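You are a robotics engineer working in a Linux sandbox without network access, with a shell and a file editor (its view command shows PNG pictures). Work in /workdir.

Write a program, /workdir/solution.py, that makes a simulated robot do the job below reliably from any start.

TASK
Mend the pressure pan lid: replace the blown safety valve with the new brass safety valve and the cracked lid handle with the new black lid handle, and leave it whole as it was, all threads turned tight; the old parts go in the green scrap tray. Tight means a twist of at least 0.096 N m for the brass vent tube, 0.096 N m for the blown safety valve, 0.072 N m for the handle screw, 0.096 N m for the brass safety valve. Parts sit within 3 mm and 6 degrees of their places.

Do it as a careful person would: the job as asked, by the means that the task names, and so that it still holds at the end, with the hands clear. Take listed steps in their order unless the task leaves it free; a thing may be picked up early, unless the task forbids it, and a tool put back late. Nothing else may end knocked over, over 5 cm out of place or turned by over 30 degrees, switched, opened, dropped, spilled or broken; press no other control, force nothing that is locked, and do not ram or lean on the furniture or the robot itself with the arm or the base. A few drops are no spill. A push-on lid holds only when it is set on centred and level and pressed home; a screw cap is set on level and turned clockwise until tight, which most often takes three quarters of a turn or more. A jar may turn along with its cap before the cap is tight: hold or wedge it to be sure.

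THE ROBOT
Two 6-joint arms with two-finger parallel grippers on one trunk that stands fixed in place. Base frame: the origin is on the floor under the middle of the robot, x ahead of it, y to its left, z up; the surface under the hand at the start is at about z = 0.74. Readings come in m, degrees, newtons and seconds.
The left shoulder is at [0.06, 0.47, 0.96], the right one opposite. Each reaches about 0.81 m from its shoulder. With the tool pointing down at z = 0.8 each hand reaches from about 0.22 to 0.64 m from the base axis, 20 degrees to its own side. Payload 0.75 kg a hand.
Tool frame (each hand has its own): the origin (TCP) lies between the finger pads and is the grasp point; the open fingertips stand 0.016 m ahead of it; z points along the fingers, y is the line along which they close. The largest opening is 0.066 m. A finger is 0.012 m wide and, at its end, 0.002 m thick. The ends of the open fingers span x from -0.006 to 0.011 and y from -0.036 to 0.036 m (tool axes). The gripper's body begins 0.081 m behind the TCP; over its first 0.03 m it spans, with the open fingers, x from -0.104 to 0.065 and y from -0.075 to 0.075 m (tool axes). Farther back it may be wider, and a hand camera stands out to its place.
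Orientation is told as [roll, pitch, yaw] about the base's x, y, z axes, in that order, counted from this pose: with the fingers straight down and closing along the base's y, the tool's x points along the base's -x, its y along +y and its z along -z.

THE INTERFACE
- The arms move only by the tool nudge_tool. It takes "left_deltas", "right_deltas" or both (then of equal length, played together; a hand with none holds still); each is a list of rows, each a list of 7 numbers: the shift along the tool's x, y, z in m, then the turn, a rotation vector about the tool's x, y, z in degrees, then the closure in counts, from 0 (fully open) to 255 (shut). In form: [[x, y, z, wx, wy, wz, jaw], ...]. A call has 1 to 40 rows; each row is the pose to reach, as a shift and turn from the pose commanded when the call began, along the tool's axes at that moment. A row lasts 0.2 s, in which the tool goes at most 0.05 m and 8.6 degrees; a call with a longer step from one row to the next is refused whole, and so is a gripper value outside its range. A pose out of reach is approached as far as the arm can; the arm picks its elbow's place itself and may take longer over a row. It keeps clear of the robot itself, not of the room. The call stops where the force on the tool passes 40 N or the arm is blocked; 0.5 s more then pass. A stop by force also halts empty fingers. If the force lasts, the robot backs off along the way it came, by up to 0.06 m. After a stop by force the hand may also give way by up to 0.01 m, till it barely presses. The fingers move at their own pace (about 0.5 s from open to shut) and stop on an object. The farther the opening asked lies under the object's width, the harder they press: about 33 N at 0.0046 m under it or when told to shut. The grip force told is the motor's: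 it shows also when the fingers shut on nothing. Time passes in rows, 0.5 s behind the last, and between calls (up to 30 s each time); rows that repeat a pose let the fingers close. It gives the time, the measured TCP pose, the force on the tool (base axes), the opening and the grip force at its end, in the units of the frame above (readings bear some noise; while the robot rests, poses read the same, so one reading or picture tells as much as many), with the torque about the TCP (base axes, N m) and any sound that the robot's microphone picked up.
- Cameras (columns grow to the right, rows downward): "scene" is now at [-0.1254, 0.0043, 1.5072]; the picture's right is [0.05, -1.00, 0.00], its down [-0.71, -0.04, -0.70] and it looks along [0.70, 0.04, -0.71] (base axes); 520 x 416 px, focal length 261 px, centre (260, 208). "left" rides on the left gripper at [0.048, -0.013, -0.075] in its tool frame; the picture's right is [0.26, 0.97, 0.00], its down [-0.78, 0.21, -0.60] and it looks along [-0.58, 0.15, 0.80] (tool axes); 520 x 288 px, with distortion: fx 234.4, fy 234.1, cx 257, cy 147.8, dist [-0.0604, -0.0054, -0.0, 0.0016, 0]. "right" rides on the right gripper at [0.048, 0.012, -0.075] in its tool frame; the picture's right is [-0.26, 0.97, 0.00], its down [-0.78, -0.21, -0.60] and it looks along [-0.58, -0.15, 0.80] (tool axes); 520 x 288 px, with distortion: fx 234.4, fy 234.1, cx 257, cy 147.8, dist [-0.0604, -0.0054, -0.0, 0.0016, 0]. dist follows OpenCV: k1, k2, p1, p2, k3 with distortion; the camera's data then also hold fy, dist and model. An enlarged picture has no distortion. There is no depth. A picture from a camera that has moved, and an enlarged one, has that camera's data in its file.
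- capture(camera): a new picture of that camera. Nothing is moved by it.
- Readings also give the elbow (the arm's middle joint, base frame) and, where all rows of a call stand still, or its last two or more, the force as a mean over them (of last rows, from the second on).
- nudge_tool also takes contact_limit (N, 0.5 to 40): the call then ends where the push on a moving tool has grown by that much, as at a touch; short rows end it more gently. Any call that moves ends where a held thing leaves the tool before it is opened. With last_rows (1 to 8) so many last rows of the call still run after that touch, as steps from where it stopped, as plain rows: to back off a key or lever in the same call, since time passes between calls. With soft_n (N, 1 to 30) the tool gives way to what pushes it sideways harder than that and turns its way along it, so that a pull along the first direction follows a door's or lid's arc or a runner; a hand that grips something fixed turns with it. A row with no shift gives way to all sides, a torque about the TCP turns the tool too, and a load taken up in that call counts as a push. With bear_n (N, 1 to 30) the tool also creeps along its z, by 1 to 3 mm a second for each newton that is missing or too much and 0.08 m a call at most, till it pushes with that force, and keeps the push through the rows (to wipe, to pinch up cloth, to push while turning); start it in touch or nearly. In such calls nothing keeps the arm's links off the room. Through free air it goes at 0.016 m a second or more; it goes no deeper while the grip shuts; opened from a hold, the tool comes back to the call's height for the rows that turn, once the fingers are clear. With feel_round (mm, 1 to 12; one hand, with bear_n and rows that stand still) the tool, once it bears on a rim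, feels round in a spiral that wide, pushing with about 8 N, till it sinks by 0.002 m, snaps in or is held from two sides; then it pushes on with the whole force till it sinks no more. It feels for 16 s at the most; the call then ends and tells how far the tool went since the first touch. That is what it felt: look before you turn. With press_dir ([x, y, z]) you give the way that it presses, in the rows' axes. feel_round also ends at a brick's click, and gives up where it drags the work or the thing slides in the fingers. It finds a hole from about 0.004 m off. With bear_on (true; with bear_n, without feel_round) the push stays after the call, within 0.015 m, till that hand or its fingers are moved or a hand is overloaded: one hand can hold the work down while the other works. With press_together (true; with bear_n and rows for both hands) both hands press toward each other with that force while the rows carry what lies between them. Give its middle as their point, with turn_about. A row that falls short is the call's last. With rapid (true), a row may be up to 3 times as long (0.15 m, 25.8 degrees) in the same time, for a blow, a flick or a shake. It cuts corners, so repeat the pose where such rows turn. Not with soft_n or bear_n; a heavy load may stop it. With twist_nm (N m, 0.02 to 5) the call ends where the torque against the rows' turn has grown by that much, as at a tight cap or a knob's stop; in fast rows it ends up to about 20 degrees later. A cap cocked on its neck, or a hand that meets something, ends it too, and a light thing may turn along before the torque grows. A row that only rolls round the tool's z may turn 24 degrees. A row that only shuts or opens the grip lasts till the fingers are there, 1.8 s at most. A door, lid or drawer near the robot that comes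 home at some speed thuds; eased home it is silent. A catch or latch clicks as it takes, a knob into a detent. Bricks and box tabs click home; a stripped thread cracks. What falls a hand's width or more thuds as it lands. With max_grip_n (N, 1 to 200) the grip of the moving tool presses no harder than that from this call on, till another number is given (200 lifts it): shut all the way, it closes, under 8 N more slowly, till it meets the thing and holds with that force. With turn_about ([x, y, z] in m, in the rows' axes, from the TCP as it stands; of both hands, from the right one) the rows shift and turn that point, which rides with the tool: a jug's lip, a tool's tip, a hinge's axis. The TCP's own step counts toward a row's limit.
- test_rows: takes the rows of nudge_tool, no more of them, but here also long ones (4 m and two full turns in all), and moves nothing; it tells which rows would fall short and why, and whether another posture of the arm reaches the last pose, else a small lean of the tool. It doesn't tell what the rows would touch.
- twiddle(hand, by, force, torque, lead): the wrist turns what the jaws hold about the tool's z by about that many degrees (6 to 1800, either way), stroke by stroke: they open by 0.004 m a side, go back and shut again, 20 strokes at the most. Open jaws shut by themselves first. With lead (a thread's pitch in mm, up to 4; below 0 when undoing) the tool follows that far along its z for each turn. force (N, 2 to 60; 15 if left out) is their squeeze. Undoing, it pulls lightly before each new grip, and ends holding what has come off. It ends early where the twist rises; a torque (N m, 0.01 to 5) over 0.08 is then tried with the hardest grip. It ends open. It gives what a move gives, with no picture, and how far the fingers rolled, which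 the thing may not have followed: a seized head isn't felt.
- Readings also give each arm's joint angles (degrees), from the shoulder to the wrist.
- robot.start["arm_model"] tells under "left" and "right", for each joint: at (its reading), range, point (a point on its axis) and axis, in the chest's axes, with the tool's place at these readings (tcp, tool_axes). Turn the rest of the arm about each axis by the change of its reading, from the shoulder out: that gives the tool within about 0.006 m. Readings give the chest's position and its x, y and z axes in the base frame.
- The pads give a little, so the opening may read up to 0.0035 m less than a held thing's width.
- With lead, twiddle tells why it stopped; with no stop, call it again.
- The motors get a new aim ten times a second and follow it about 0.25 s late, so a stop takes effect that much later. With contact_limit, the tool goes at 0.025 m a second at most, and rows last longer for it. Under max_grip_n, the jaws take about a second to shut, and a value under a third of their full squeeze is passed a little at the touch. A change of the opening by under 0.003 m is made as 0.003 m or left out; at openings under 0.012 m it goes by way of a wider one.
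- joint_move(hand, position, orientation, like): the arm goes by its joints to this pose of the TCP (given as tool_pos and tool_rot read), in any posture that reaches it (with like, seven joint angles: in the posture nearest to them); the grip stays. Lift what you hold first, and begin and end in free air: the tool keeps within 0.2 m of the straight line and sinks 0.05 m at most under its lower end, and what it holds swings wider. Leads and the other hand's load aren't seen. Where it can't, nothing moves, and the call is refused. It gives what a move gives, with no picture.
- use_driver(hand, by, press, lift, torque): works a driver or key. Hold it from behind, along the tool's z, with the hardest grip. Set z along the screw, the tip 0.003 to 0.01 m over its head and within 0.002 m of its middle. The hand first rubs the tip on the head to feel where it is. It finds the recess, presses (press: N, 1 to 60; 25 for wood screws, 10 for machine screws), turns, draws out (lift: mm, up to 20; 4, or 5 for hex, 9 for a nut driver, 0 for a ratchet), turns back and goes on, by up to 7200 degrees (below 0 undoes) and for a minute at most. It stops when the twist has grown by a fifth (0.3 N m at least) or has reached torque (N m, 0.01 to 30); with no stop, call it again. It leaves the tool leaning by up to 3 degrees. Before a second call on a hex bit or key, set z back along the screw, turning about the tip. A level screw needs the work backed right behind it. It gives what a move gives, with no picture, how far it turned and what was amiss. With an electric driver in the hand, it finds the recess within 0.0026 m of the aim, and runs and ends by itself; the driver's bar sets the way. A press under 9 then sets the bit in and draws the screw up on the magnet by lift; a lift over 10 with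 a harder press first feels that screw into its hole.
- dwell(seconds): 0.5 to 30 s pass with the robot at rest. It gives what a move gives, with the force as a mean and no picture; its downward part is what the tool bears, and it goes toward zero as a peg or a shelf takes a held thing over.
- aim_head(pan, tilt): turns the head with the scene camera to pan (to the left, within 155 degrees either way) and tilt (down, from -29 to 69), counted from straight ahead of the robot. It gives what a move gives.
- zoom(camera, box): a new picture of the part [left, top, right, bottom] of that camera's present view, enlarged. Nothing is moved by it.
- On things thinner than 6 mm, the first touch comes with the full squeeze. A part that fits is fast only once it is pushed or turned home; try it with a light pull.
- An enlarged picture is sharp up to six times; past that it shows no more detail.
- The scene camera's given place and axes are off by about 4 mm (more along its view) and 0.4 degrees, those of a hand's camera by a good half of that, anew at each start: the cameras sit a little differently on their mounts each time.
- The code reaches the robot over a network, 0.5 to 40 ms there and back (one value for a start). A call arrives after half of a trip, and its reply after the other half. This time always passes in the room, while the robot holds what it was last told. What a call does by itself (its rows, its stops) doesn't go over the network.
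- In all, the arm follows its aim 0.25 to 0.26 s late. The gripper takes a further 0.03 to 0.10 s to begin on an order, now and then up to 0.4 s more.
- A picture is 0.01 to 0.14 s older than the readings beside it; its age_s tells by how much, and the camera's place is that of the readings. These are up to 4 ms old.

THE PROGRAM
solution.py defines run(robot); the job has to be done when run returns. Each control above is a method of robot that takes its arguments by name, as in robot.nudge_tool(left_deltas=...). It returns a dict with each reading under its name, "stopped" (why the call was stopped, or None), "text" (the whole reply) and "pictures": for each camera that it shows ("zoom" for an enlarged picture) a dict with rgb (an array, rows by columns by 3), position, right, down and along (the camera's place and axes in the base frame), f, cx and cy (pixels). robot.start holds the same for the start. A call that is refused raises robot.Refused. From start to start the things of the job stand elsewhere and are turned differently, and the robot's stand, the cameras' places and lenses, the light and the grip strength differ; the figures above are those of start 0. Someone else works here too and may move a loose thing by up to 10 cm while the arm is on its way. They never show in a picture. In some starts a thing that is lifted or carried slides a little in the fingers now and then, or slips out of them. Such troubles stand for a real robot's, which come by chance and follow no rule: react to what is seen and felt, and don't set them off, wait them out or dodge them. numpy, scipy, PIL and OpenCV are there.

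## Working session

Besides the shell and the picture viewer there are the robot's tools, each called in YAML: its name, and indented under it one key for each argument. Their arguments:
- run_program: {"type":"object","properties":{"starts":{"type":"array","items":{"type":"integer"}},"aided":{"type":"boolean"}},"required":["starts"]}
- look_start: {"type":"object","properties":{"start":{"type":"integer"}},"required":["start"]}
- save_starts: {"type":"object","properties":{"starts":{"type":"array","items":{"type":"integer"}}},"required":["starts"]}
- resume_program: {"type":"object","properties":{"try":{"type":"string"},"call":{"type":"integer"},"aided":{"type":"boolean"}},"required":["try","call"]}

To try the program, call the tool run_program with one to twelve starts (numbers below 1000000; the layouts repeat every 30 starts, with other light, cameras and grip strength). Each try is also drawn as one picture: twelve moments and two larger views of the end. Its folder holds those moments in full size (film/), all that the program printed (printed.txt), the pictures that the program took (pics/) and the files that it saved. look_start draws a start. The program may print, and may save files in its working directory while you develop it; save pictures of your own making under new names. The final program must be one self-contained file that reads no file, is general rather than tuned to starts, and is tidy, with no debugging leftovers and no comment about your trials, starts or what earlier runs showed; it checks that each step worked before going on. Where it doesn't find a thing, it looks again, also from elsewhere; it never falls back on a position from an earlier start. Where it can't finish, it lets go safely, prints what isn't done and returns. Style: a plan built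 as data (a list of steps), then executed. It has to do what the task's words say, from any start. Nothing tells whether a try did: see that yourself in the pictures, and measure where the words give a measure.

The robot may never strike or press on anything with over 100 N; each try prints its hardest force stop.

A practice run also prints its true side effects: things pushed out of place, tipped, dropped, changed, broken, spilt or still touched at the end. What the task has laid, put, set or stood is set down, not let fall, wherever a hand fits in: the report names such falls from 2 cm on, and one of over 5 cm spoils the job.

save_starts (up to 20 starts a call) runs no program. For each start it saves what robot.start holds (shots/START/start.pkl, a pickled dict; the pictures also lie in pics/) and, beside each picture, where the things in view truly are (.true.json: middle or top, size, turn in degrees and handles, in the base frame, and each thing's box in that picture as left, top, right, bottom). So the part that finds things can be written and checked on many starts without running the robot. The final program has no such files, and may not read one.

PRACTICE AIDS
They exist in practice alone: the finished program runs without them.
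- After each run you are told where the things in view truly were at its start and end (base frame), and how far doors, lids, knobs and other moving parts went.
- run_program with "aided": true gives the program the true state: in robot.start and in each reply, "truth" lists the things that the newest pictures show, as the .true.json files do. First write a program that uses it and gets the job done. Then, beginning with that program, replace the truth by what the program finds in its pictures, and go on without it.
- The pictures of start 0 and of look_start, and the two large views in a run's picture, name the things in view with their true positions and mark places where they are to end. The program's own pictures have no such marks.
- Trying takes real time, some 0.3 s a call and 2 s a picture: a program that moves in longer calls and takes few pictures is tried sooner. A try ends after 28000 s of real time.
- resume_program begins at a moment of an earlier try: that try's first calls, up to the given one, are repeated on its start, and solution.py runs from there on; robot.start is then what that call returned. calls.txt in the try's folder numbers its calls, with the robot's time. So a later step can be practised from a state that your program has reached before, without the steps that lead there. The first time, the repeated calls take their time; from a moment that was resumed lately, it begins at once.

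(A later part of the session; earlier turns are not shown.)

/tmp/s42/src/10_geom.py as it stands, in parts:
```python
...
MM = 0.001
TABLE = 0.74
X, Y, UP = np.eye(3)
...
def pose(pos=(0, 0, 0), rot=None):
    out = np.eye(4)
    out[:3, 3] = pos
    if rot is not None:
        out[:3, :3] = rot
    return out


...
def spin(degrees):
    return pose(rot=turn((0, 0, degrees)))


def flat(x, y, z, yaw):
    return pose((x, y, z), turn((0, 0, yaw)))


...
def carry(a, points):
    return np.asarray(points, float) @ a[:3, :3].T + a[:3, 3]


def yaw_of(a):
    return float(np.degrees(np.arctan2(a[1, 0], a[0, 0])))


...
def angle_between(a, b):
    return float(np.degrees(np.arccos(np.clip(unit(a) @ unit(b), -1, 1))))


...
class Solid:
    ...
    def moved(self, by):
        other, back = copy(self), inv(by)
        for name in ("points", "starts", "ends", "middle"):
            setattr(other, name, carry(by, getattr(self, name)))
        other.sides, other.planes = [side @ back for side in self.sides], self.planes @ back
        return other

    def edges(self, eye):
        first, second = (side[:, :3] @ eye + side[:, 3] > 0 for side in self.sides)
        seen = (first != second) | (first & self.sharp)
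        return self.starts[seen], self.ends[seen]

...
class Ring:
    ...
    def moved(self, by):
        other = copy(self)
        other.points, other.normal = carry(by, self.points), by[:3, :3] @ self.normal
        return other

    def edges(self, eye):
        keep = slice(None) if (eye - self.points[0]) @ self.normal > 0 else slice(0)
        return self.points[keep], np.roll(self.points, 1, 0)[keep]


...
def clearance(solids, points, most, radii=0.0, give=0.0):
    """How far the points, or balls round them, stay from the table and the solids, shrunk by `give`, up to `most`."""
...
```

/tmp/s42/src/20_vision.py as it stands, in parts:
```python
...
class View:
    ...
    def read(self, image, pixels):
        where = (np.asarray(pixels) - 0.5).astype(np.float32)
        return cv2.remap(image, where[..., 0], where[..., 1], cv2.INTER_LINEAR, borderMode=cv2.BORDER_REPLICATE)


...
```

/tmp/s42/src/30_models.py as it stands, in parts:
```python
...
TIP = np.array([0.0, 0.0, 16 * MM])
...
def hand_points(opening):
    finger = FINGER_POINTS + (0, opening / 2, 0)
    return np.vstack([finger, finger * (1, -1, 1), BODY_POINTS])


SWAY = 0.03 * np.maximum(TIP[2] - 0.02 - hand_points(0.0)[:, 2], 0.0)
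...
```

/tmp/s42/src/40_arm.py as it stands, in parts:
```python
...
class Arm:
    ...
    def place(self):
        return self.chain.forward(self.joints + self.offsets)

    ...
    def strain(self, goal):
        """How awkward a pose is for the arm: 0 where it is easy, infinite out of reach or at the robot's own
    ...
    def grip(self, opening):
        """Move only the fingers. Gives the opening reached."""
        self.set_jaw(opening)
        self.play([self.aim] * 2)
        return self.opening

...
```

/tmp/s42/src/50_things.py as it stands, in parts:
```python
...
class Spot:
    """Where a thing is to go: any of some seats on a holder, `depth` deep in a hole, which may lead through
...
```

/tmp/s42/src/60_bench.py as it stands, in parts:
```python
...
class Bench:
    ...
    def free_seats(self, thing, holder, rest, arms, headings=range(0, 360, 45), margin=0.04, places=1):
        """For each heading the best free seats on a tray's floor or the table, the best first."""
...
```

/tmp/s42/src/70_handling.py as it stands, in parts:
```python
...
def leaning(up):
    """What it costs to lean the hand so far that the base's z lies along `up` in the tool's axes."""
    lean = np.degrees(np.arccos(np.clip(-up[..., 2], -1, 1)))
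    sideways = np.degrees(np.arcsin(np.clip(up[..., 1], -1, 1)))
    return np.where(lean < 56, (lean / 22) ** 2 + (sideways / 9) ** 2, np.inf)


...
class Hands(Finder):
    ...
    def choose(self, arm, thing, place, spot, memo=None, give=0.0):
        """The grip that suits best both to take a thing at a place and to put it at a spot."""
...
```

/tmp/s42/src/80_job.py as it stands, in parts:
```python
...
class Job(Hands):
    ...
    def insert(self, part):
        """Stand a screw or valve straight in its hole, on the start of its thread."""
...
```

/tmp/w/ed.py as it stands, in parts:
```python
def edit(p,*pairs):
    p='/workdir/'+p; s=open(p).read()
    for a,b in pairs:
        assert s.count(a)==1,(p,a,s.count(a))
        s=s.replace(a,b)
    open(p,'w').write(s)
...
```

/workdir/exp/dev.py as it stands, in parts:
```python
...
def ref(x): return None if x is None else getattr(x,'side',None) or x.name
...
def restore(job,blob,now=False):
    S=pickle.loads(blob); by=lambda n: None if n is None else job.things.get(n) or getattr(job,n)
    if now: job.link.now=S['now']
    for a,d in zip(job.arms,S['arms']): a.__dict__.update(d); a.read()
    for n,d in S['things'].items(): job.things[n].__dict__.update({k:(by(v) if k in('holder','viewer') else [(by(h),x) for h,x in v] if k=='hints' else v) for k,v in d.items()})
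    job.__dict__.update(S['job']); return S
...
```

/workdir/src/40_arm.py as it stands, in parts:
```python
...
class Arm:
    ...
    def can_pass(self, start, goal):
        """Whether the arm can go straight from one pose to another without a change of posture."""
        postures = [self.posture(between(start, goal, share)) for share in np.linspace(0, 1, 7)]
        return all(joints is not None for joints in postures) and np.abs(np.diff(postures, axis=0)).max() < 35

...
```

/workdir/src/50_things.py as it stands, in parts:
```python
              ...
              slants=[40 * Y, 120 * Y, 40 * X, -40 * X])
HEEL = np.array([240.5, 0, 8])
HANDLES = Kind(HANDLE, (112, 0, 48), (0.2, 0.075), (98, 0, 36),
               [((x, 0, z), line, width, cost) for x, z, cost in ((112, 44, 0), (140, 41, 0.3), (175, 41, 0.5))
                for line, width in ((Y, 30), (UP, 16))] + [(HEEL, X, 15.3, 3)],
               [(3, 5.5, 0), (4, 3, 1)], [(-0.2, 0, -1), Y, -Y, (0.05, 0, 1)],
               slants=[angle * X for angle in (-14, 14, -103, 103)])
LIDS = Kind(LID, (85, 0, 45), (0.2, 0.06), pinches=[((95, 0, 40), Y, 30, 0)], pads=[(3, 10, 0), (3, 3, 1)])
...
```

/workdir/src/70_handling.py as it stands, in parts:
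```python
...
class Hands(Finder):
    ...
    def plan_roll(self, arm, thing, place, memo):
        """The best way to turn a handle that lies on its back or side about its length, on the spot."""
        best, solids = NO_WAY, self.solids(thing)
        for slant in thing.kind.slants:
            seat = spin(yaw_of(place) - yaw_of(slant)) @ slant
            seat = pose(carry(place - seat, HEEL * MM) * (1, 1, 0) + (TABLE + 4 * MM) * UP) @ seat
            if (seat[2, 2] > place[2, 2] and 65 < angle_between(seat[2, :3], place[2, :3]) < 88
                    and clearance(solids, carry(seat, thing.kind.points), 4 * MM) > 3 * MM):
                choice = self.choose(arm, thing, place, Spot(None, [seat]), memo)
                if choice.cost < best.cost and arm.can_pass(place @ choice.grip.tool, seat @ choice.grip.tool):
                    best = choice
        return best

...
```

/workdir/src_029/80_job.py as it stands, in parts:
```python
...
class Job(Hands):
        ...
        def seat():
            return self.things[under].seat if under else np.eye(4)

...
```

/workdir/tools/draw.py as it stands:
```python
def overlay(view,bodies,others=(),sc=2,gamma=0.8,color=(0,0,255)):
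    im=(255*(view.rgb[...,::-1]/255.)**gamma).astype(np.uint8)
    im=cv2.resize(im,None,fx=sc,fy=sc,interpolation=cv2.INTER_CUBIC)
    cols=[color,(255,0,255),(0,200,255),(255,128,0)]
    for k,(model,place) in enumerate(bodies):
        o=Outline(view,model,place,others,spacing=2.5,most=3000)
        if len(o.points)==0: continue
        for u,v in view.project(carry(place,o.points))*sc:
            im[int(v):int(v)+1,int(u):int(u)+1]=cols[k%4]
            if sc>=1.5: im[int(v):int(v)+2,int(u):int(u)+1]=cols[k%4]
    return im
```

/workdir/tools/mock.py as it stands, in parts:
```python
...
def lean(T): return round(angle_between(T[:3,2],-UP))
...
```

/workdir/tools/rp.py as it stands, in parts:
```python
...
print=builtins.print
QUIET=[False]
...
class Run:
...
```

```bash
cd /workdir; cat src/60_bench.py; cat tools/rp.py
```

```text
# ---------------------------------------------------------------- the bench: seeing it and moving over it

STILL, NUDGED, UNSURE, WAY_OFF = (0.7 * MM, 0.4), (2 * MM, 2.0), (9 * MM, 4.0), (22 * MM, 6.0)
IN_HAND = [((1.2 * MM, 0.3 * MM, 1.2 * MM), (1.5, 3, 2)), ((4 * MM, 0.5 * MM, 4 * MM), (4, 14, 8)),
           ((9 * MM, 1 * MM, 9 * MM), (6, 32, 10))]
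BY_ITS_HEAD = [((2 * MM, 0.5 * MM, 2 * MM), (8, 8, 1)), IN_HAND[-1]]
PLAY = {HANDLES: ((0.4 * MM, 0.4 * MM, 0.03 * MM), (0.03, 0.03, 1.5)), GUARDS: ((MM, MM, 0.03 * MM), (0.03, 0.03, 3.0))}
AT_REST = [((1.5 * MM, 1.5 * MM, 0.6 * MM), (2, 2, 3)), ((8 * MM, 8 * MM, 1.5 * MM), (5, 5, 14))]


class Bench:
    """The two arms and what they know of the things on the table."""

    def __init__(self, robot):
        self.link = Link(robot)
        self.left, self.right = self.arms = Arm(self.link, "left"), Arm(self.link, "right")
        self.lid, self.tray, self.scrap = self.bases = (
            Thing("lid", LIDS), Thing("repair tray", TRAYS), Thing("scrap tray", SCRAPS))
        things = [*self.bases,
                  Thing("cracked handle", HANDLES, FADED, self.lid, np.eye(4)),
                  Thing("guard", GUARDS, STEEL, self.lid, np.eye(4)),
                  Thing("inner screw", SCREWS, STEEL, self.lid, INNER.seat, INNER),
                  Thing("outer screw", SCREWS, STEEL, self.lid, OUTER.seat, OUTER),
                  Thing("blown valve", VALVES, SOOTY, self.lid, VENT.seat, VENT, seen=False),
                  Thing("new handle", HANDLES, BLACK, self.tray, shift(-144.4 * MM, 65.9 * MM, 4 * MM)),
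                  Thing("screwdriver", DRIVERS, BRASS, self.tray, shift(0, -62.5 * MM, 4 * MM), seen=False),
                  Thing("new valve", VALVES, BRASS, post=VENT)]
        self.things = {thing.name: thing for thing in things}
        self.plates = [self.things["new handle"], self.things["guard"]]
        self.edges, self.home, self.parking = None, None, False

    def other(self, arm):
        return self.right if arm is self.left else self.left

    def nearest_arm(self, point, rather=None):
        return min(self.arms, key=lambda arm: arm.distance(point) - 0.12 * (arm is (rather or self.left)))

    def known(self, *without):
        """The things whose place is known, but for the given ones and what rides on those. A tray or the lid
        that is lost is still taken to be about where it was."""
        def sure(thing):
            return not isinstance(thing, Thing) or (thing.seat is not None and thing not in without
                                                    and (thing in self.bases or not thing.lost) and sure(thing.holder))
        return [thing for thing in self.things.values() if sure(thing)]

    def held(self, arm):
        return next((thing for thing in self.known() if thing.holder is arm), None)

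    def solids(self, *without):
        return [part.moved(thing.place) for thing in self.known(*without) if thing.holder not in self.arms
                for part in thing.kind.model if part.blocks]

    def hiders(self, arm, point, *without):
        """What may stand between an arm's camera and a point."""
        near = [thing for thing in self.known()
                if thing not in without and np.linalg.norm(thing.focus - point) < 0.1 + thing.kind.size]
        return [arm.in_view()] + [(thing.kind.model, thing.place, (0.7 if thing.seen else 2) * MM) for thing in near]

    def whole(self, base, without=None):
        """The parts that have been seen to ride on a tray or the lid, and the model of it with them."""
        riders = [thing for thing in self.things.values()
                  if thing.holder is base and thing.seen and not thing.lost and thing is not without]
        return riders, base.kind.model + [part for thing in riders for part in moved(thing.kind.model, thing.seat)]

    # ------------------------------------------------------------ the hand cameras

    def sight(self, arm, views, base, point, without=None):
        """Correct the place of a tray or the lid, and the arm's joint offsets. Tells whether it was there."""
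        things = self.whole(base, without)[0]
        loose = [thing for thing in things if base is self.lid and not thing.post]
        model = base.kind.model + [part for thing in things if thing not in loose
                                   for part in moved(thing.kind.model, thing.seat)]
        riders = [Rider(thing.kind.model, thing.seat, np.eye(4) if self.misfit(thing) < 3.5 * MM else thing.seat,
                        doubts(*PLAY[thing.kind]), thing.kind.foot) for thing in loose]
        strays = [base.stray, UNSURE] if base.viewer is arm else [UNSURE, WAY_OFF]
        seen = arm.sight(views, model, base.place, carry(inv(base.place), point), strays,
                         self.hiders(arm, point, base, *things), riders)
        if seen.score >= FAIR:
            base.seat, base.viewer, base.stray = seen.place, arm, STILL
            for thing, seat in zip(loose, seen.seats):
                thing.seat = seat
        return seen.score >= FAIR or seen.count < 30

    def misfit(self, part, seat=np.eye(4)):
        """How far the screw holes of the handle or the guard lie from where they are at a seat on the lid."""
        holes = [INNER.seat[:3, 3], OUTER.seat[:3, 3]]
        off = carry(part.seat, holes) - carry(seat, holes)
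        seated = part.holder is self.lid and off[:, 2].max() < 2.6 * MM
        return np.linalg.norm(off[:, :2], axis=1).max() if seated else np.inf

    def refit(self, arm, views, thing, slacks):
        """Correct the place of a part. `slacks` say how far it may have shifted and turned: along the tool's
        axes if it is held, else along the table's. Tells whether it was there."""
        axes = thing.place[:3, :3].T @ (arm.place[:3, :3] if thing.holder is arm else np.eye(3))
        seen, _ = find_any(views, thing.kind.model, thing.place, [doubts(*slack, axes) for slack in slacks],
                           thing.kind.focus, self.hiders(arm, thing.focus, thing))
        if seen.score >= PLAIN:
            thing.put(thing.holder, seen.place)
            thing.seen, thing.viewer = True, arm
            self.ground(arm, thing)
        return seen.score >= PLAIN

    def ground(self, arm, thing):
        """A part on the bare table that seems to float or to be sunk in tells how far the arm's shoulder sags."""
        hold, sag = inv(arm.place) @ thing.place, TABLE - carry(thing.place, thing.kind.points)[:, 2].min()
        if thing.holder is None and abs(sag) < 9 * MM:
            arm.offsets[1] += sag / arm.slopes(carry(hold, thing.kind.middle))[2, 1]
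            thing.put(None, arm.place @ hold)

    def examine(self, arm, thing, point=None, slacks=AT_REST):
        """Look at a thing from where the hand is, and at what it lies on."""
        point = thing.focus if point is None else point
        views = arm.views(point, *thing.kind.spans)
        base = thing if thing in self.bases else thing.holder
        if base in self.bases and not self.sight(arm, views, base, point, None if base is thing else thing):
            raise Lost(base)
        if base is None and thing.viewer is not arm:
            slacks = slacks[1:]
        if base is not thing and not self.refit(arm, views[::-1] if base and thing.seen else views, thing, slacks):
            raise Lost(thing)
        return views

    def vantage(self, arm, point, height, side=0.0):
        """A pose from which the hand's camera has a clear view of a point."""
        way = point - arm.chain.points[0]
        facing = pose(point, turn((0, 0, np.degrees(np.arctan2(way[1], way[0])))))
        upright = spin(side) @ pose(rot=DOWNWARD) @ shift(0, 0, -height - TIP[2])
        poses = [facing @ pose(rot=turn((0, -lean, 0))) @ upright for lean in (0, 12, 24, 36)]
        strains = [arm.strain(tool) + 0.5 * k for k, tool in enumerate(poses)]
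        return poses[int(np.argmin(strains))]

    def visit(self, arm, thing):
        if thing.holder is None and thing not in self.bases and arm.learnt_at is None:
            self.visit(arm, min(self.bases, key=lambda base: arm.distance(base.focus)))
        self.travel(arm, self.vantage(arm, thing.focus, 0.06 if arm.learnt_at is not None else 0.09), 0.06)
        return self.examine(arm, thing)

    # ------------------------------------------------------------ moving

    def outline(self, arm, opening=None):
        """Points of the hand and of what it holds, in the tool's frame."""
        thing = self.held(arm)
        if thing:
            return np.vstack([hand_points(arm.opening), carry(thing.seat, thing.kind.points)])
        return np.vstack([hand_points(arm.opening), hand_points(opening or arm.opening)])

    def travel(self, arm, goal, opening=None):
        """Go up, across and down again, no higher than it takes to clear everything."""
        if self.other(arm).distance(self.other(arm).place[:3, 3]) > 0.3 and not self.parking:
            self.park(self.other(arm))
        end = arm.posture(goal)
        if end is None:
            raise Trouble(f"a place is out of the {arm.side} arm's reach")
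        start, points, solids = arm.place, self.outline(arm, opening), self.solids()
        shares = np.linspace(0, 1, 2 + int(max(gap(start, goal)[0] / 0.02, np.abs(end - arm.joints).max() / 6)))
        path = [arm.chain.forward(arm.joints + arm.offsets + share * (end - arm.joints)) for share in shares]
        astray = any(thing.lost for thing in self.things.values())
        margin, level = (45 if astray else 14 if self.held(arm) else 22) * MM, min(start[2, 3], goal[2, 3])
        for share, tool in zip(shares, path):
            tool[2, 3] = max(level, start[2, 3] + share * (goal[2, 3] - start[2, 3]))
            while clearance(solids, carry(tool, points), margin) < margin:
                level = tool[2, 3] = tool[2, 3] + 4 * MM
        for tool in path:
            tool[2, 3] = max(tool[2, 3], level)
        if level > start[2, 3] + 3 * MM:
            arm.move(path[0], pace=0.012)
        arm.move(*path[1:], opening=opening)
        if level > goal[2, 3] + 3 * MM:
            arm.move(goal, pace=0.012)

    def park(self, arm):
        """Take an arm out of the way and out of the head camera's view."""
        goal = pose(arm.chain.points[0] * (1, 1.17, 0) + (0.22, 0, 1.08), DOWNWARD)
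        if gap(arm.place, goal)[0] > 0.04:
            self.parking = True
            try:
                if arm.height() < TABLE + 0.12:
                    arm.move(shift(0, 0, 0.05) @ arm.place, pace=0.012)
                self.travel(arm, goal)
            finally:
                self.parking = False

    # ------------------------------------------------------------ finding room

    def room(self, points, solids):
        """How far points lie, seen from above, from what stands higher than they do."""
        out = np.ones(len(points))
        for solid in solids:
            if solid.points[:, 2].max() > points[0, 2]:
                hull = ConvexHull(solid.points[:, :2]).equations
                out = np.minimum(out, (points[:, :2] @ hull[:, :2].T + hull[:, 2]).max(1))
        return out

    def brink(self, points):
        """How far points lie from the table's edge."""
        return -(points[:, :2] @ self.edges[:, :2].T + self.edges[:, 2]).max(1)

    def free_seats(self, thing, holder, rest, arms, headings=range(0, 360, 45), margin=0.04, places=1):
        """For each heading the best free seats on a tray's floor or the table, the best first. They keep well
        away from where a lost thing was."""
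        if holder:
            half, frame = holder.kind.model[0].points.max(0) - 0.025, holder.place @ shift(0, 0, 4 * MM)
        else:
            half, frame = (0.175, 0.6), shift(0.47, 0.15, TABLE)
        grid = np.array(list(product(np.arange(-half[0], half[0], 0.015), np.arange(-half[1], half[1], 0.015), [0])))
        middles, solids = carry(frame, grid), self.solids(thing)
        astray = [part.moved(other.place) for other in self.things.values() if other.lost and other.seat is not None
                  for part in other.kind.model if part.blocks]
        effort = np.linalg.norm(middles - thing.focus, axis=1) / 0.3
        for arm in arms:
            effort += (np.maximum(np.abs(arm.distance(middles) - 0.4) - 0.09, 0) / 0.05) ** 2
        options = []
        for heading in headings:
            shadow = carry(spin(heading) @ rest, thing.kind.points) * (1, 1, 0)
            shadow = shadow[np.unique((shadow / 0.018).round(), axis=0, return_index=True)[1]] + 2 * MM * UP
            points = carry(frame, (grid[:, None] + shadow).reshape(-1, 3))
            room = np.minimum(self.room(points, solids), self.room(points, astray) - 0.07).reshape(len(grid), -1).min(1)
            brink = self.brink(points).reshape(len(grid), -1).min(1) if holder is None else 1.0
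            cost = (effort + 20 * np.maximum(1 - room / margin, 0) ** 2 + 100 * (room < 0.004)
                    + (np.maximum(0.045 - brink, 0) / 0.005) ** 2)
            for _ in range(places):
                seat = frame @ flat(*grid[cost.argmin()], heading) @ rest
                options.append((cost.min(), inv(holder.place) @ seat if holder else seat))
                cost[np.linalg.norm(grid - grid[cost.argmin()], axis=1) < 0.4 / places] = np.inf
        options.sort(key=lambda option: option[0])
        return [seat for cost, seat in options if cost < options[0][0] + (2 if holder else 16)]
"""Offline replay. from rp import *; R=Run('024_start5'); R.show(n)"""
import glob,sys,pickle,time,os
os.makedirs('/tmp/rp',exist_ok=True); _cwd=os.getcwd(); os.chdir('/tmp/rp')
for f in sorted(glob.glob('/workdir/src/*.py'))+['/workdir/exp/dev.py','/workdir/tools/draw.py']: exec(compile(open(f).read(),f,'exec'))
os.chdir(_cwd)
print=builtins.print
QUIET=[False]
def P(*a):
    if not QUIET[0]: builtins.print(*a)
class FakeRobot:
    class Refused(Exception): pass
    def __init__(s,start): s.start=start
    def test_rows(s,**k): return {"text":"ok"}
class Run:
    def __init__(s,name):
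        s.D=pickle.load(open(f'/workdir/runs/{name}/calls.pkl','rb')); s.pics=pickle.load(open(f'/workdir/runs/{name}/pics.pkl','rb'))
        s.job=Job(FakeRobot(with_pictures(s.D['begin']))); s.looks=s.D['looks']
    def call(s,n): return s.D['calls'][n-1-s.D['base']]
    def picture(s,n):
        p=s.pics[n]; return dict(p,rgb=cv2.imdecode(np.frombuffer(p['rgb'],np.uint8),1))
    def look(s,n,f=None,k=0): return [l for l in s.looks if l['n']==n and f in(None,l['f'])][k]
    def at(s,l,after=False):
        restore(s.job,l['after' if after and 'after' in l else 'state'],True); arm=getattr(s.job,l['arm'])
        return arm,[View(s.picture(i),arm.place@arm.mount) for i,_ in l['views']]
    def drawn(s,n,sc=1.5,raw=False,which=None):
        l=[l for l in s.looks if l['n']==n][-1]; arm,views=s.at(l,True); out=[]
        for v in (views if which is None else [views[which]]):
            bodies=[(t.kind.model,t.place) for t in s.job.known()]
            out.append(cv2.resize(v.rgb[...,::-1],None,fx=sc,fy=sc,interpolation=cv2.INTER_CUBIC) if raw else overlay(v,bodies+[(fingers(arm.opening),arm.place)],[arm.in_view()],sc))
        return out
def save(name,ims,cols=2):
    h=max(i.shape[0] for i in ims); w=max(i.shape[1] for i in ims); rows=-(-len(ims)//cols); out=np.zeros((rows*h,cols*w,3),np.uint8)
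    for k,i in enumerate(ims): out[k//cols*h:k//cols*h+i.shape[0],k%cols*w:k%cols*w+i.shape[1]]=i
    cv2.imwrite(f'/workdir/view/{name}.png',out)
```

```bash
cd /workdir; cat > /tmp/w/su1.py <<'EOF'
import sys; sys.path.insert(0,'tools')
from rp import *
QUIET[0]=True
R=Run('041_start101'); J=R.job
l=[l for l in R.looks if l['f']=='refit' and l['n']<=1196 and 'after' in l][-1]
restore(J,l['after'],True)
h=J.things['new handle']; K=h.kind; arm=J.left
print('edges',J.edges.round(2),'lid',J.lid.place[:2,3]*1e3,'tray',J.tray.place[:2,3]*1e3,'scrap',J.scrap.place[:2,3]*1e3,'h',carry(h.place,K.middle)*1e3,yaw_of(h.place),h.place[2,:3],ref(h.holder),flush=True)
for k in [int(a) for a in sys.argv[1:]]:
    rest=K.rests[k]; memo={}; t=time.time()
    seats=J.free_seats(h,None,rest,[arm],range(0,360,30),0.04,6)
    costs=[J.plan_roll(arm,h,s,memo) for s in seats]
    print('rest',k,rest[2,:3],len(seats),'%.1fs'%(time.time()-t),flush=True)
    for s,c in sorted(zip(seats,costs),key=lambda x:x[1].cost)[:6]:
        if c.grip: print('  ',(carry(s,K.middle)[:2]*1e3).round(),'yaw %d'%yaw_of(s),'cost %.1f'%c.cost,'tip',carry(c.grip.tool,TIP)*1e3,'lean',lean(s@c.grip.tool),lean(c.seat@c.grip.tool),'ends',c.seat[2,:3]*10,'low %.1f'%((carry(c.seat,K.points)[:,2].min()-TABLE)*1e3),flush=True)
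    print('  finite',sum(c.cost<np.inf for c in costs),flush=True)
EOF
timeout 170 python3 /tmp/w/su1.py 1 2 3; for s in 041_start91 $(ls -d runs/*_start16 | tail -1 | cut -d/ -f2); do echo $s; grep -n '>>>\|STEP' runs/$s/log.txt | head -14 | cut -c1-150; done
```

```text
edges [[ 1.   0.  -0.7]
 [ 0.  -1.  -0.4]
 [-1.  -0.   0.3]
 [-0.   1.  -0.7]] lid [465.2 190. ] tray [536.3 465.7] scrap [ 550.5 -181.9] h [566.3  34.7 756.7] -116.68077452389234 [ 0.  1. -0.] None
rest 1 [ 0. -1. -0.] 37 7.0s
  finite 0
rest 2 [ 0.  1. -0.] 42 7.8s
  finite 0
rest 3 [-0.  0. -1.] 45 12.7s
   [565. 615.] yaw 180 cost 9.8 tip [240.5  -1.8  14. ] lean 45 32 ends [-0.5  9.7 -2.2] low 5.2
   [490. 615.] yaw 180 cost 9.8 tip [240.5  -1.8  14. ] lean 45 32 ends [-0.5  9.7 -2.2] low 5.2
   [490. 615.] yaw 0 cost 16.5 tip [240.5  -0.7  14.2] lean 23 55 ends [-0.5 -9.7 -2.2] low 5.2
  finite 3
041_start91
1:#0 >>> inject [('guard', 7), ('guard', 7), ('cracked handle', 8), ('new handle', 14), ('guard', 15)]
2:#0 STEP 0 find the things t 0.0 real 0
17:#28 >>> Setback in 'find the things': the repair tray is not where it was
38:#54 STEP 0 find the things t 89.2 real 251
58:#77 STEP 1 pull the lid within reach t 130.9 real 317
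75:#111 STEP 2 undo most of the outer screw t 210.4 real 469
225:#284 STEP 3 undo the inner screw t 503.6 real 1400
383:#463 STEP 4 stand the inner screw in the rack t 822.1 real 2373
384:#463 >>> Setback in 'stand the inner screw in the rack': no hand finds a way to take the inner screw there
611:#823 STEP 4 stand the inner screw in the rack t 1520.1 real 4301
615:#826 >>> Setback in 'stand the inner screw in the rack': no hand finds a way to take the inner screw there
653:#869 STEP 4 stand the inner screw in the rack t 1604.9 real 4513
657:#873 >>> Setback in 'stand the inner screw in the rack': the inner screw is not where it was
857:#1136 STEP 4 stand the inner screw in the rack t 2039.9 real 5427
030_start16
2:#0 STEP 0 find the things t 0.0 real 0
32:#44 STEP 1 pull the lid within reach t 52.0 real 117
49:#72 STEP 2 undo the outer screw t 93.3 real 189
191:#235 STEP 3 undo the inner screw t 400.1 real 955
337:#406 STEP 4 stand the inner screw in the rack t 708.0 real 1809
371:#453 STEP 5 stand the outer screw in the rack t 769.1 real 1901
408:#502 STEP 6 lay the guard in the repair tray t 837.5 real 2000
439:#545 STEP 7 lay the cracked handle in the scrap tray t 893.3 real 2065
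474:#597 STEP 8 undo the blown valve t 973.7 real 2154
529:#655 STEP 9 put the blown valve in the scrap tray t 1109.7 real 2331
585:#739 STEP 10 stand the new valve in its hole t 1232.5 real 2488
617:#779 STEP 11 screw the new valve in t 1282.9 real 2551
652:#818 STEP 12 tighten the new valve t 1368.1 real 2655
694:#852 STEP 13 put the new handle on t 1407.7 real 2712
```

```bash
cd /workdir; cat > /tmp/w/su2.py <<'EOF'
import sys; sys.path.insert(0,'tools')
from rp import *
QUIET[0]=True
R=Run('041_start101'); J=R.job
l=[l for l in R.looks if l['f']=='refit' and l['n']<=1196 and 'after' in l][-1]
restore(J,l['after'],True)
h=J.things['new handle']; K=h.kind; arm=J.left
solids=J.solids(h)
for k in (1,2):
    rest=K.rests[k]; memo={}
    seats=J.free_seats(h,None,rest,[arm],range(0,360,30),0.04,6)
    for place in seats[:12]:
        for slant in K.slants:
            seat = spin(yaw_of(place) - yaw_of(slant)) @ slant
            seat = pose(carry(place - seat, HEEL * MM) * (1, 1, 0) + (TABLE + 4 * MM) * UP) @ seat
            ang=angle_between(seat[2, :3], place[2, :3])
            if seat[2,2]>place[2,2] and 65<ang<88:
                cl=clearance(solids, carry(seat, K.points), 4 * MM)
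                c=J.choose(arm,h,place,Spot(None,[seat]),memo)
                print(k,(carry(place,K.middle)[:2]*1e3).round(),'yaw %d'%yaw_of(place),'ang %d'%ang,'cl %.1f'%(cl*1e3),'cost %.1f'%c.cost,c.grip and arm.can_pass(place@c.grip.tool,seat@c.grip.tool),flush=True)
# geometry alone
place=flat(0.45,0.3,TABLE,0)@K.rests[1]
for slant in K.slants[:2]:
    seat = spin(yaw_of(place) - yaw_of(slant)) @ slant
    seat = pose(carry(place - seat, HEEL * MM) * (1, 1, 0) + (TABLE + 4 * MM) * UP) @ seat
    if angle_between(seat[2, :3], place[2, :3])>88: continue
    for g in K.grips:
        if abs(g.width-0.0153)<1e-5:
            a,b=place@g.tool,seat@g.tool
            if max(lean(a),lean(b))<56:
                o=[]
                for w,T in((place,a),(seat,b)):
                    pts=carry(T,hand_points(g.width+2.5*MM))
                    o+=['own %.1f'%(clearance(moved(K.model,w),pts,MM,SWAY)*1e3),'table %.1f'%((pts[:,2].min()-TABLE)*1e3),'open %.1f'%(clearance(moved(K.model,w),carry(T,hand_points(g.width+6*MM)),MM,SWAY)*1e3)]
                print(lean(a),lean(b),g.cost,o,flush=True)
EOF
timeout 170 python3 /tmp/w/su2.py; sed -n 1,76p src/30_models.py; grep -n "def clearance" -A22 src/10_geom.py
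```

```text
1 [580. 300.] yaw 0 ang 75 cl -4.2 cost inf None
1 [505.  60.] yaw -149 ang 75 cl 4.0 cost inf None
1 [595. 195.] yaw -89 ang 75 cl 4.0 cost inf None
1 [595. 210.] yaw -59 ang 75 cl -3.5 cost inf None
1 [505. 300.] yaw 0 ang 75 cl -5.7 cost inf None
1 [625. 210.] yaw 90 ang 75 cl 4.0 cost inf None
1 [565. 105.] yaw -119 ang 75 cl 2.3 cost inf None
1 [505.  30.] yaw 30 ang 75 cl 4.0 cost inf None
1 [580. 255.] yaw -29 ang 75 cl -7.1 cost inf None
1 [625. 225.] yaw 120 ang 75 cl 4.0 cost inf None
1 [505.  30.] yaw -119 ang 75 cl -3.1 cost inf None
1 [490.  15.] yaw -179 ang 75 cl 4.0 cost inf None
2 [595. 210.] yaw 89 ang 75 cl 3.2 cost inf None
2 [610. 240.] yaw -60 ang 75 cl 4.0 cost inf None
2 [535.  75.] yaw 29 ang 75 cl 4.0 cost inf None
2 [580. 285.] yaw -30 ang 75 cl 2.1 cost inf None
2 [595. 165.] yaw 59 ang 75 cl -1.7 cost inf None
2 [625. 210.] yaw -90 ang 75 cl 4.0 cost inf None
2 [490.  30.] yaw -150 ang 75 cl 4.0 cost inf None
2 [505.  30.] yaw 0 ang 75 cl 4.0 cost inf None
2 [490.  15.] yaw 29 ang 75 cl 4.0 cost inf None
2 [610. 225.] yaw 119 ang 75 cl 4.0 cost inf None
2 [550.  60.] yaw -150 ang 75 cl 4.0 cost inf None
2 [505.  15.] yaw 179 ang 75 cl 4.0 cost inf None


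# ---------------------------------------------------------------- the things, in mm
# Every part of the lid is drawn where it sits on the whole lid: origin on the table under the lid's
# middle, x along the handle. Screws and valves have their origin under the middle of the head.

def sections(*cuts):
    return [(x, side * y, z) for x, y, heights in cuts for side in (-1, 1) for z in heights]


def pair(corners, opening, **options):
    return [Solid([(x, side * (opening / MM / 2 + y), z) for x, y, z in corners], **options) for side in (-1, 1)]


def basin(half_x, half_y, corner, wall, top, chamfer=0):
    """A tray: its outline, its floor and its four walls."""
    outline = [p for x in (-1, 1) for y in (-1, 1) for z, inset in ((0, chamfer), (2 * chamfer, 0), (top, 0))
               for p in circle(corner - inset, z, x * (half_x - corner), y * (half_y - corner), 24)]
    return ([Solid(outline, fold=60, blocks=False), box(-half_x + 3, half_x - 3, half_y - 3, 0, 4, weight=0)]
            + [box(side * half_x, side * (half_x - wall), half_y - corner / 2, 0, top, weight=0) for side in (-1, 1)]
            + [box(corner / 2 - half_x, half_x - corner / 2, wall / 2, 0, top, side * (half_y - wall / 2), weight=0)
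               for side in (-1, 1)])


FINGER_END = [(-1.7, -0.07, 16), (8.34, -0.07, 16), (-1.7, 1.5, 16), (8.34, 1.5, 16)]
FINGER_TIP = FINGER_END + [(-12.2, 2.8, -14), (13, 2.8, -14), (-4, 19, -14), (14.2, 14.8, -14)]
FINGER = FINGER_END + [(-30.4, 7.8, -66), (21.1, 7.8, -66), (-8, 49.3, -66), (24.4, 37.8, -66)]
KNUCKLE = [(x, y, z) for y in (9, 27) for x, z in ((15, -24.5), (21.5, -39), (27.7, -51), (12, -70), (0, -70))]
FINGER_POINTS = np.vstack([samples(pair(FINGER_TIP, 0)[1:], 3.5 * MM),
                           samples(pair(FINGER, 0)[1:] + pair(KNUCKLE, 0)[1:], 12 * MM)])
BODY_POINTS = MM * np.array([(x, y, -74) for x in np.linspace(-110, 70, 10) for y in np.linspace(-80, 80, 7)]
                            + [(x, y, -115) for x in (-110, 70) for y in np.linspace(-80, 80, 7)]
                            + [(x, y, -57) for x in (45, 70) for y in (-35, 0, 35)])
TIP = np.array([0.0, 0.0, 16 * MM])


def fingers(opening):
    return pair(FINGER_TIP, opening, fold=180)


def hand(opening):
    return pair(FINGER, opening, weight=0) + pair(KNUCKLE, opening, weight=0)


def hand_points(opening):
    finger = FINGER_POINTS + (0, opening / 2, 0)
    return np.vstack([finger, finger * (1, -1, 1), BODY_POINTS])


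SWAY = 0.03 * np.maximum(TIP[2] - 0.02 - hand_points(0.0)[:, 2], 0.0)

SCREW = [lathe([(4.55, 0), (4.55, 2.8), (3.68, 4)]), Ring(0, 0, 4, 2.78),
         lathe([(2, -18), (2.5, -17.3), (2.5, 0)], fold=60, weight=2)]
VALVE = [lathe([(10.35, 0), (10.35, 10.9)], n=6), lathe([(4.45, 10.9), (4.45, 12)]), lathe([(3.9, -7), (3.9, 0)])]
GUARD = [box(77, 121, 13, 50, 52), box(121, 123, 16.8, 50, 72)] + [Ring(x, 0, 52, 3.33) for x in (86, 110)]
HANDLE = [box(74, 124, 15, 36, 50),
          rounded(sections((36, 9.24, (53.2, 54.4)), (71.1, 11.94, (53.2, 54.4))), 3),
          rounded(sections((127.5, 10.7, (36.1, 46)), (160.6, 8.07, (36.1, 46))), 4),
          rounded(sections((160.6, 8.07, (36.1, 46)), (242, 11.4, (36.1, 46)), (247.4, 9.25, (36.1, 46)),
                           (250.9, 5.7, (36.1, 46))), 4),
          rounded(sections((235.9, 7.55, (3, 36)), (245.2, 7.55, (3, 36))), 3)]
HANDLE += [Ring(x, 0, 50, 3.16) for x in (86, 110)]
LID_RADIUS = 98.3
LID = [lathe([(LID_RADIUS, 0), (LID_RADIUS, 17.9)], n=96), lathe([(88.05, 20.3), (75.1, 26.6)], n=96),
       lathe([(11, 26.7), (9.5, 36.4)]), lathe([(10.5, 28.7), (9.53, 36.4)], 46), Ring(46, 0, 36.4, 4.4),
       box(75.4, 121.8, 13.55, 21, 36),
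       lathe([(14.67, 46.7), (14.67, 67.85), (7.8, 71.4)]), lathe([(7.8, 71.4), (7.8, 80.7)])]
LID += [part for x in (86, 110) for part in (lathe([(4.82, 36), (4.82, 39.8), (4, 41.45)], x), Ring(x, 0, 41.45, 2.6))]
STUDS, STUD_THREAD = 5.4 * MM, 2.65 * MM
RACK_TOP, RACK_HOLES = 19.0, ((-30.3, 3.1), (-70.4, 3.1), (-115.5, 4.45))
TRAY = basin(160, 110, 17, 5, 12.5) + [box(-134, -12.3, 13, 4, RACK_TOP), box(-66.3, -50.6, 19.5, 4, 40, 65.5)]
TRAY += [Ring(x, 0, RACK_TOP, radius, weight=2) for x, radius in RACK_HOLES]
SCRAP = basin(149.3, 79.2, 14, 4, 29, 2)
DRIVER = moved([lathe([(10, -101), (15.5, -95), (16, -55), (14, -30), (10.5, -17)], n=24, fold=180),
                lathe([(10.5, -17), (11, -5), (7, 0)], n=24, fold=180), lathe([(2.5, 0), (2.5, 102)], n=12, fold=180)],
               pose((0, 0, 13 * MM), turn((0, 93.4, 0))))
206:def clearance(solids, points, most, radii=0.0, give=0.0):
207-    """How far the points, or balls round them, stay from the table and the solids, shrunk by `give`, up to `most`."""
208-    least, reach = min(most, (points[:, 2] - radii).min() - TABLE), most + np.max(radii)
209-    low, high = points.min(0) - reach, points.max(0) + reach
210-    for solid in solids:
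211-        if (solid.middle + solid.radius > low).all() and (solid.middle - solid.radius < high).all():
212-            least = min(least, (solid.depth(points) - radii).min() + give)
213-    return leastTraceback (most recent call last):
  File "/tmp/w/su2.py", line 34, in <module>
    o+=['own %.1f'%(clearance(moved(K.model,w),pts,MM,SWAY)*1e3),'table %.1f'%((pts[:,2].min()-TABLE)*1e3),'open %.1f'%(clearance(moved(K.model,w),carry(T,hand_points(g.width+6*MM)),MM,SWAY)*1e3)]
                    ~~~~~~~~~^^^^^^^^^^^^^^^^^^^^^^^^^^^^^^
  File "/workdir/src/10_geom.py", line 211, in clearance
    if (solid.middle + solid.radius > low).all() and (solid.middle - solid.radius < high).all():
        ^^^^^^^^^^^^
AttributeError: 'Ring' object has no attribute 'middle'
```

```bash
cd /workdir; cat > /tmp/w/su3.py <<'EOF'
import sys; sys.path.insert(0,'tools')
from rp import *
QUIET[0]=True
R=Run('041_start101'); J=R.job
l=[l for l in R.looks if l['f']=='refit' and l['n']<=1196 and 'after' in l][-1]
restore(J,l['after'],True)
h=J.things['new handle']; K=h.kind; arm=J.left
model=[p for p in K.model if p.blocks]
place=flat(0.45,0.3,TABLE,0)@K.rests[1]
print('rest0 pitch',K.rests[0][2,:3],'heel on side',(carry(place,HEEL*MM)[2]-TABLE)*1e3)
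for slant in K.slants[:2]:
    seat = spin(yaw_of(place) - yaw_of(slant)) @ slant
    seat = pose(carry(place - seat, HEEL * MM) * (1, 1, 0) + (TABLE + 4 * MM) * UP) @ seat
    if angle_between(seat[2, :3], place[2, :3])>88: continue
    print('heel at seat',(carry(seat,HEEL*MM)[2]-TABLE)*1e3)
    for g in K.grips:
        if abs(g.width-0.0153)<1e-5:
            a,b=place@g.tool,seat@g.tool
            if max(lean(a),lean(b))<60:
                o=[]
                for w,T in((place,a),(seat,b)):
                    pts=carry(T,hand_points(g.width+2.5*MM))
                    o+=['own %.1f'%(clearance(moved(model,w),pts,MM,SWAY)*1e3),'table %.1f'%((pts[:,2].min()-TABLE)*1e3),'open %.1f'%(clearance(moved(model,w),carry(T,hand_points(g.width+6*MM)),MM,SWAY)*1e3),'lc %.1f'%leaning(T[2,:3]),'st %.1f'%arm.strain(T)]
                print(lean(a),lean(b),g.cost,o,flush=True)
EOF
timeout 170 python3 /tmp/w/su3.py; sed -n 150,215p src/40_arm.py
```

```text
rest0 pitch [0.2 0.  1. ] heel on side 15.39638493094353
heel at seat 16.174937864488538
53 26 3 ['own -6.1', 'table 3.2', 'open -6.0', 'lc 5.7', 'st 1.4', 'own -6.1', 'table 7.2', 'open -6.0', 'lc 3.2', 'st 0.0']
53 26 4 ['own -4.5', 'table 5.6', 'open -4.5', 'lc 5.7', 'st 1.4', 'own -4.5', 'table 9.1', 'open -4.5', 'lc 3.2', 'st 0.0']
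45 33 3 ['own -2.1', 'table 7.7', 'open -2.1', 'lc 4.2', 'st 0.5', 'own -2.1', 'table 7.0', 'open -2.1', 'lc 4.0', 'st 0.4']
45 33 4 ['own -2.0', 'table 10.2', 'open -2.0', 'lc 4.2', 'st 0.4', 'own -2.0', 'table 8.6', 'open -2.0', 'lc 4.0', 'st 0.4']
38 40 3 ['own 0.4', 'table 7.8', 'open 0.4', 'lc 2.9', 'st 0.2', 'own -6.1', 'table -4.0', 'open -6.1', 'lc 5.1', 'st 1.5']
38 40 4 ['own 1.0', 'table 10.4', 'open 1.0', 'lc 2.9', 'st 0.2', 'own -4.8', 'table -2.7', 'open -4.8', 'lc 5.1', 'st 1.6']
30 47 3 ['own 1.0', 'table 7.9', 'open 1.0', 'lc 1.9', 'st 0.2', 'own -24.1', 'table -22.0', 'open -24.1', 'lc 6.4', 'st inf']
30 47 4 ['own 1.0', 'table 10.6', 'open 1.0', 'lc 1.9', 'st 0.2', 'own -23.1', 'table -21.0', 'open -23.1', 'lc 6.4', 'st inf']
23 54 3 ['own 1.0', 'table 8.3', 'open 1.0', 'lc 1.0', 'st 0.1', 'own -41.7', 'table -39.6', 'open -41.7', 'lc 7.9', 'st inf']
23 54 4 ['own 1.0', 'table 10.9', 'open 1.0', 'lc 1.0', 'st 0.1', 'own -41.0', 'table -38.9', 'open -41.0', 'lc 7.9', 'st inf']
23 54 3 ['own 1.0', 'table 8.5', 'open 1.0', 'lc 1.0', 'st 0.1', 'own -5.7', 'table -4.1', 'open -5.7', 'lc 7.9', 'st inf']
23 54 4 ['own 1.0', 'table 10.4', 'open 1.0', 'lc 1.0', 'st 0.1', 'own -3.4', 'table -1.8', 'open -3.4', 'lc 7.9', 'st inf']
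30 47 3 ['own 0.4', 'table 8.3', 'open 0.5', 'lc 1.9', 'st 0.1', 'own 0.4', 'table 6.8', 'open 0.5', 'lc 6.4', 'st 3.4']
30 47 4 ['own -0.3', 'table 9.9', 'open -0.2', 'lc 1.9', 'st 0.1', 'own -0.3', 'table 9.2', 'open -0.2', 'lc 6.4', 'st 3.4']
38 40 3 ['own -3.4', 'table 8.1', 'open -3.3', 'lc 2.9', 'st 0.1', 'own -3.4', 'table 6.9', 'open -3.3', 'lc 5.1', 'st 1.4']
38 40 4 ['own -3.1', 'table 9.5', 'open -3.0', 'lc 2.9', 'st 0.1', 'own -3.1', 'table 9.4', 'open -3.0', 'lc 5.1', 'st 1.4']
45 33 3 ['own -7.0', 'table -4.9', 'open -7.0', 'lc 4.2', 'st 0.3', 'own -7.0', 'table 7.0', 'open -7.0', 'lc 4.0', 'st 0.5']
45 33 4 ['own -6.3', 'table -3.9', 'open -6.2', 'lc 4.2', 'st 0.3', 'own -6.3', 'table 9.6', 'open -6.2', 'lc 4.0', 'st 0.5']
53 26 3 ['own -25.1', 'table -23.0', 'open -25.1', 'lc 5.7', 'st 1.2', 'own -7.8', 'table 7.3', 'open -7.8', 'lc 3.2', 'st 0.3']
53 26 4 ['own -24.4', 'table -22.3', 'open -24.4', 'lc 5.7', 'st 1.2', 'own -8.3', 'table 9.9', 'open -8.3', 'lc 3.2', 'st 0.3']
        return np.linalg.norm((points - self.chain.points[0])[..., :2], axis=-1)

    def joints_for(self, goal, near):
        joints = self.chain.solve(goal, near + self.offsets)
        return None if joints is None else joints - self.offsets

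    def posture(self, goal):
        """The joint angles that reach a pose with the elbow up and the wrist bent down, or None."""
        links, joints = self.chain, self.chain.zero.copy()
        if self.distance(carry(goal, WRIST)) > 0.59:
            return None
        bearings = [np.degrees(np.arctan2(*(a[:3, 3] - links.points[0])[1::-1])) for a in (links.end, goal)]
        joints[0] += (bearings[1] - bearings[0]) * np.sign(links.axes[0][2])
        here, _, axes = links.walk(joints)
        rest = goal[:3, :3] @ (align(here[:3, 2], goal[:3, 2]) @ here[:3, :3]).T
        joints[5] += turn_of(rest) @ goal[:3, 2] * np.sign(axes[5] @ here[:3, 2])
        joints = self.joints_for(goal, joints)
        if joints is None:
            return None
        joints[5] = wrap(joints[5])
        inside = (joints > links.limits[:, 0] + 4) & (joints < links.limits[:, 1] - 4)
        natural = joints[0] < 70 and joints[2] > 25 and joints[4] > 8 and abs(joints[3]) < 110
        return joints if inside.all() and natural else None

    def can_pass(self, start, goal):
        """Whether the arm can go straight from one pose to another without a change of posture."""
        postures = [self.posture(between(start, goal, share)) for share in np.linspace(0, 1, 7)]
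        return all(joints is not None for joints in postures) and np.abs(np.diff(postures, axis=0)).max() < 35

    def meets_body(self, joints):
        """Asks the robot whether its own body would keep the hand from a pose, or leave it little room."""
        key = tuple(np.round(joints / (2, 3, 3, 10, 8, 20)))
        if key not in self.asked:
            way = [shift(0.02, 0, 0.05) @ self.chain.forward(self.aim + share * (joints - self.aim))
                   for share in (0.33, 0.67, 1)]
            rows = self.rows(way + [shift(-7 * MM) @ self.chain.forward(joints)], [self.jaw] * 4)
            self.asked[key] = "4 (" in self.link.call("test_rows", **rows)["text"]
        return self.asked[key]

    def strain(self, goal):
        """How awkward a pose is for the arm: 0 where it is easy, infinite out of reach or at the robot's own
        body. Poses like those in which something went wrong count as awkward."""
        joints, body = self.posture(goal), carry(goal, (0, 0, -0.07))
        if joints is None or body[0] < 0.28 and body[2] < 0.9 and (body[0] < 0.22 or self.meets_body(joints)):
            return np.inf
        mishaps = sum(distance < 0.03 and angle < 14 for distance, angle in (gap(goal, tool) for tool in self.shunned))
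        over = np.array([3 * (joints[0] - 64), 72 - joints[2], joints[2] - 140, 35 - joints[4], joints[4] - 110,
                         abs(joints[3]) - 55, abs(joints[5]) - 145])
        return float(((np.maximum(over, 0) / 12) ** 2).sum() + (joints[5] / 250) ** 2 + 2.5 * mishaps)

    # ------------------------------------------------------------ moving

    def set_jaw(self, opening):
        if opening is not None:
            self.jaw = jaw_for(opening)

    def rows(self, poses, jaws):
        """The argument of a call that leads the tool through poses, as the robot reads them."""
        steps = inv(self.chain.forward(self.aim)) @ np.array(poses)
        return {f"{self.side}_deltas": [[float(x) for x in (*step[:3, 3], *turn_of(step[:3, :3]), jaw)]
                                        for step, jaw in zip(steps, jaws)]}

    def play(self, aims, jaws=None, **options):
        """One call through the given joint commands. Gives why it was stopped, or None."""
        rows = self.rows([self.chain.forward(aim) for aim in aims], jaws or [self.jaw] * len(aims))
        stopped = self.link.call("nudge_tool", **rows, **options)["stopped"]
```

```bash
cd /workdir; cat > /tmp/w/e1.py <<'EOF'
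exec(open('/tmp/w/ed.py').read())
edit('src/50_things.py',
 ("""for line, width in ((Y, 30), (UP, 16))] + [(HEEL, X, 15.3, 3)],""","""for line, width in ((Y, 30), (UP, 16))] + [(HEEL + y * Y, X, 15.3, 4) for y in (-2.5, 2.5)],"""),
 ("HEEL = np.array([240.5, 0, 8])","HEEL = np.array([240.5, 0, 7.5])"),
 ("(-14, 14, -103, 103)","(-20, 20, -107, 107)"))
edit('src/70_handling.py',("65 < angle_between(seat[2, :3], place[2, :3]) < 88","55 < angle_between(seat[2, :3], place[2, :3]) < 88"))
EOF
python3 /tmp/w/e1.py; timeout 100 python3 /tmp/w/su3.py | grep -v "own -\|st inf"; timeout 170 python3 /tmp/w/su1.py 1 2 3
```

```text
rest0 pitch [0.2 0.  1. ] heel on side 15.39638493094353
heel at seat 16.948222926895127
45 27 5 ['own 0.4', 'table 12.7', 'open 0.5', 'lc 4.2', 'st 0.4', 'own 0.4', 'table 10.7', 'open 0.5', 'lc 3.2', 'st 0.1']
38 34 4 ['own 1.0', 'table 10.3', 'open 1.0', 'lc 2.9', 'st 0.2', 'own 1.0', 'table 8.7', 'open 1.0', 'lc 4.1', 'st 0.6']
38 34 5 ['own 1.0', 'table 12.9', 'open 1.0', 'lc 2.9', 'st 0.2', 'own 1.0', 'table 10.2', 'open 1.0', 'lc 4.1', 'st 0.7']
30 41 4 ['own 1.0', 'table 10.8', 'open 1.0', 'lc 1.9', 'st 0.1', 'own 1.0', 'table 8.5', 'open 1.0', 'lc 5.2', 'st 1.9']
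30 41 5 ['own 1.0', 'table 12.4', 'open 1.0', 'lc 1.9', 'st 0.1', 'own 1.0', 'table 11.0', 'open 1.0', 'lc 5.2', 'st 1.9']
38 34 5 ['own 0.3', 'table 7.9', 'open 0.3', 'lc 2.9', 'st 0.2', 'own 0.3', 'table 8.5', 'open 0.3', 'lc 4.1', 'st 0.5']
23 48 5 ['own 1.0', 'table 7.9', 'open 1.0', 'lc 1.0', 'st 0.1', 'own 1.0', 'table 8.4', 'open 1.0', 'lc 6.5', 'st 4.0']
edges [[ 1.   0.  -0.7]
 [ 0.  -1.  -0.4]
 [-1.  -0.   0.3]
 [-0.   1.  -0.7]] lid [465.2 190. ] tray [536.3 465.7] scrap [ 550.5 -181.9] h [566.3  34.7 756.7] -116.68077452389234 [ 0.  1. -0.] None
rest 1 [ 0. -1. -0.] 37 9.4s
   [595. 270.] yaw 150 cost 12.7 tip [240.5   0.    1.8] lean 38 34 ends [ 2.  -3.4  9.2] low 4.0
  finite 1
rest 2 [ 0.  1. -0.] 42 12.9s
   [565. 615.] yaw 179 cost 11.3 tip [240.5  -3.8   7.3] lean 30 41 ends [2.  3.4 9.2] low 6.1
   [490. 615.] yaw 179 cost 11.4 tip [240.5  -3.8   7.3] lean 30 41 ends [2.  3.4 9.2] low 6.1
   [490. 615.] yaw 0 cost 13.7 tip [240.5   3.2   2.6] lean 45 27 ends [2.  3.4 9.2] low 6.1
  finite 3
rest 3 [-0.  0. -1.] 45 20.7s
   [565. 615.] yaw 180 cost 10.1 tip [240.5   1.5  13.7] lean 38 36 ends [-0.6  9.6 -2.9] low 5.0
   [490. 615.] yaw 180 cost 10.2 tip [240.5   1.5  13.7] lean 38 36 ends [-0.6  9.6 -2.9] low 5.0
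   [490. 615.] yaw 0 cost 16.5 tip [240.5   1.8  13.7] lean 23 51 ends [-0.6 -9.6 -2.9] low 5.0
  finite 3
```

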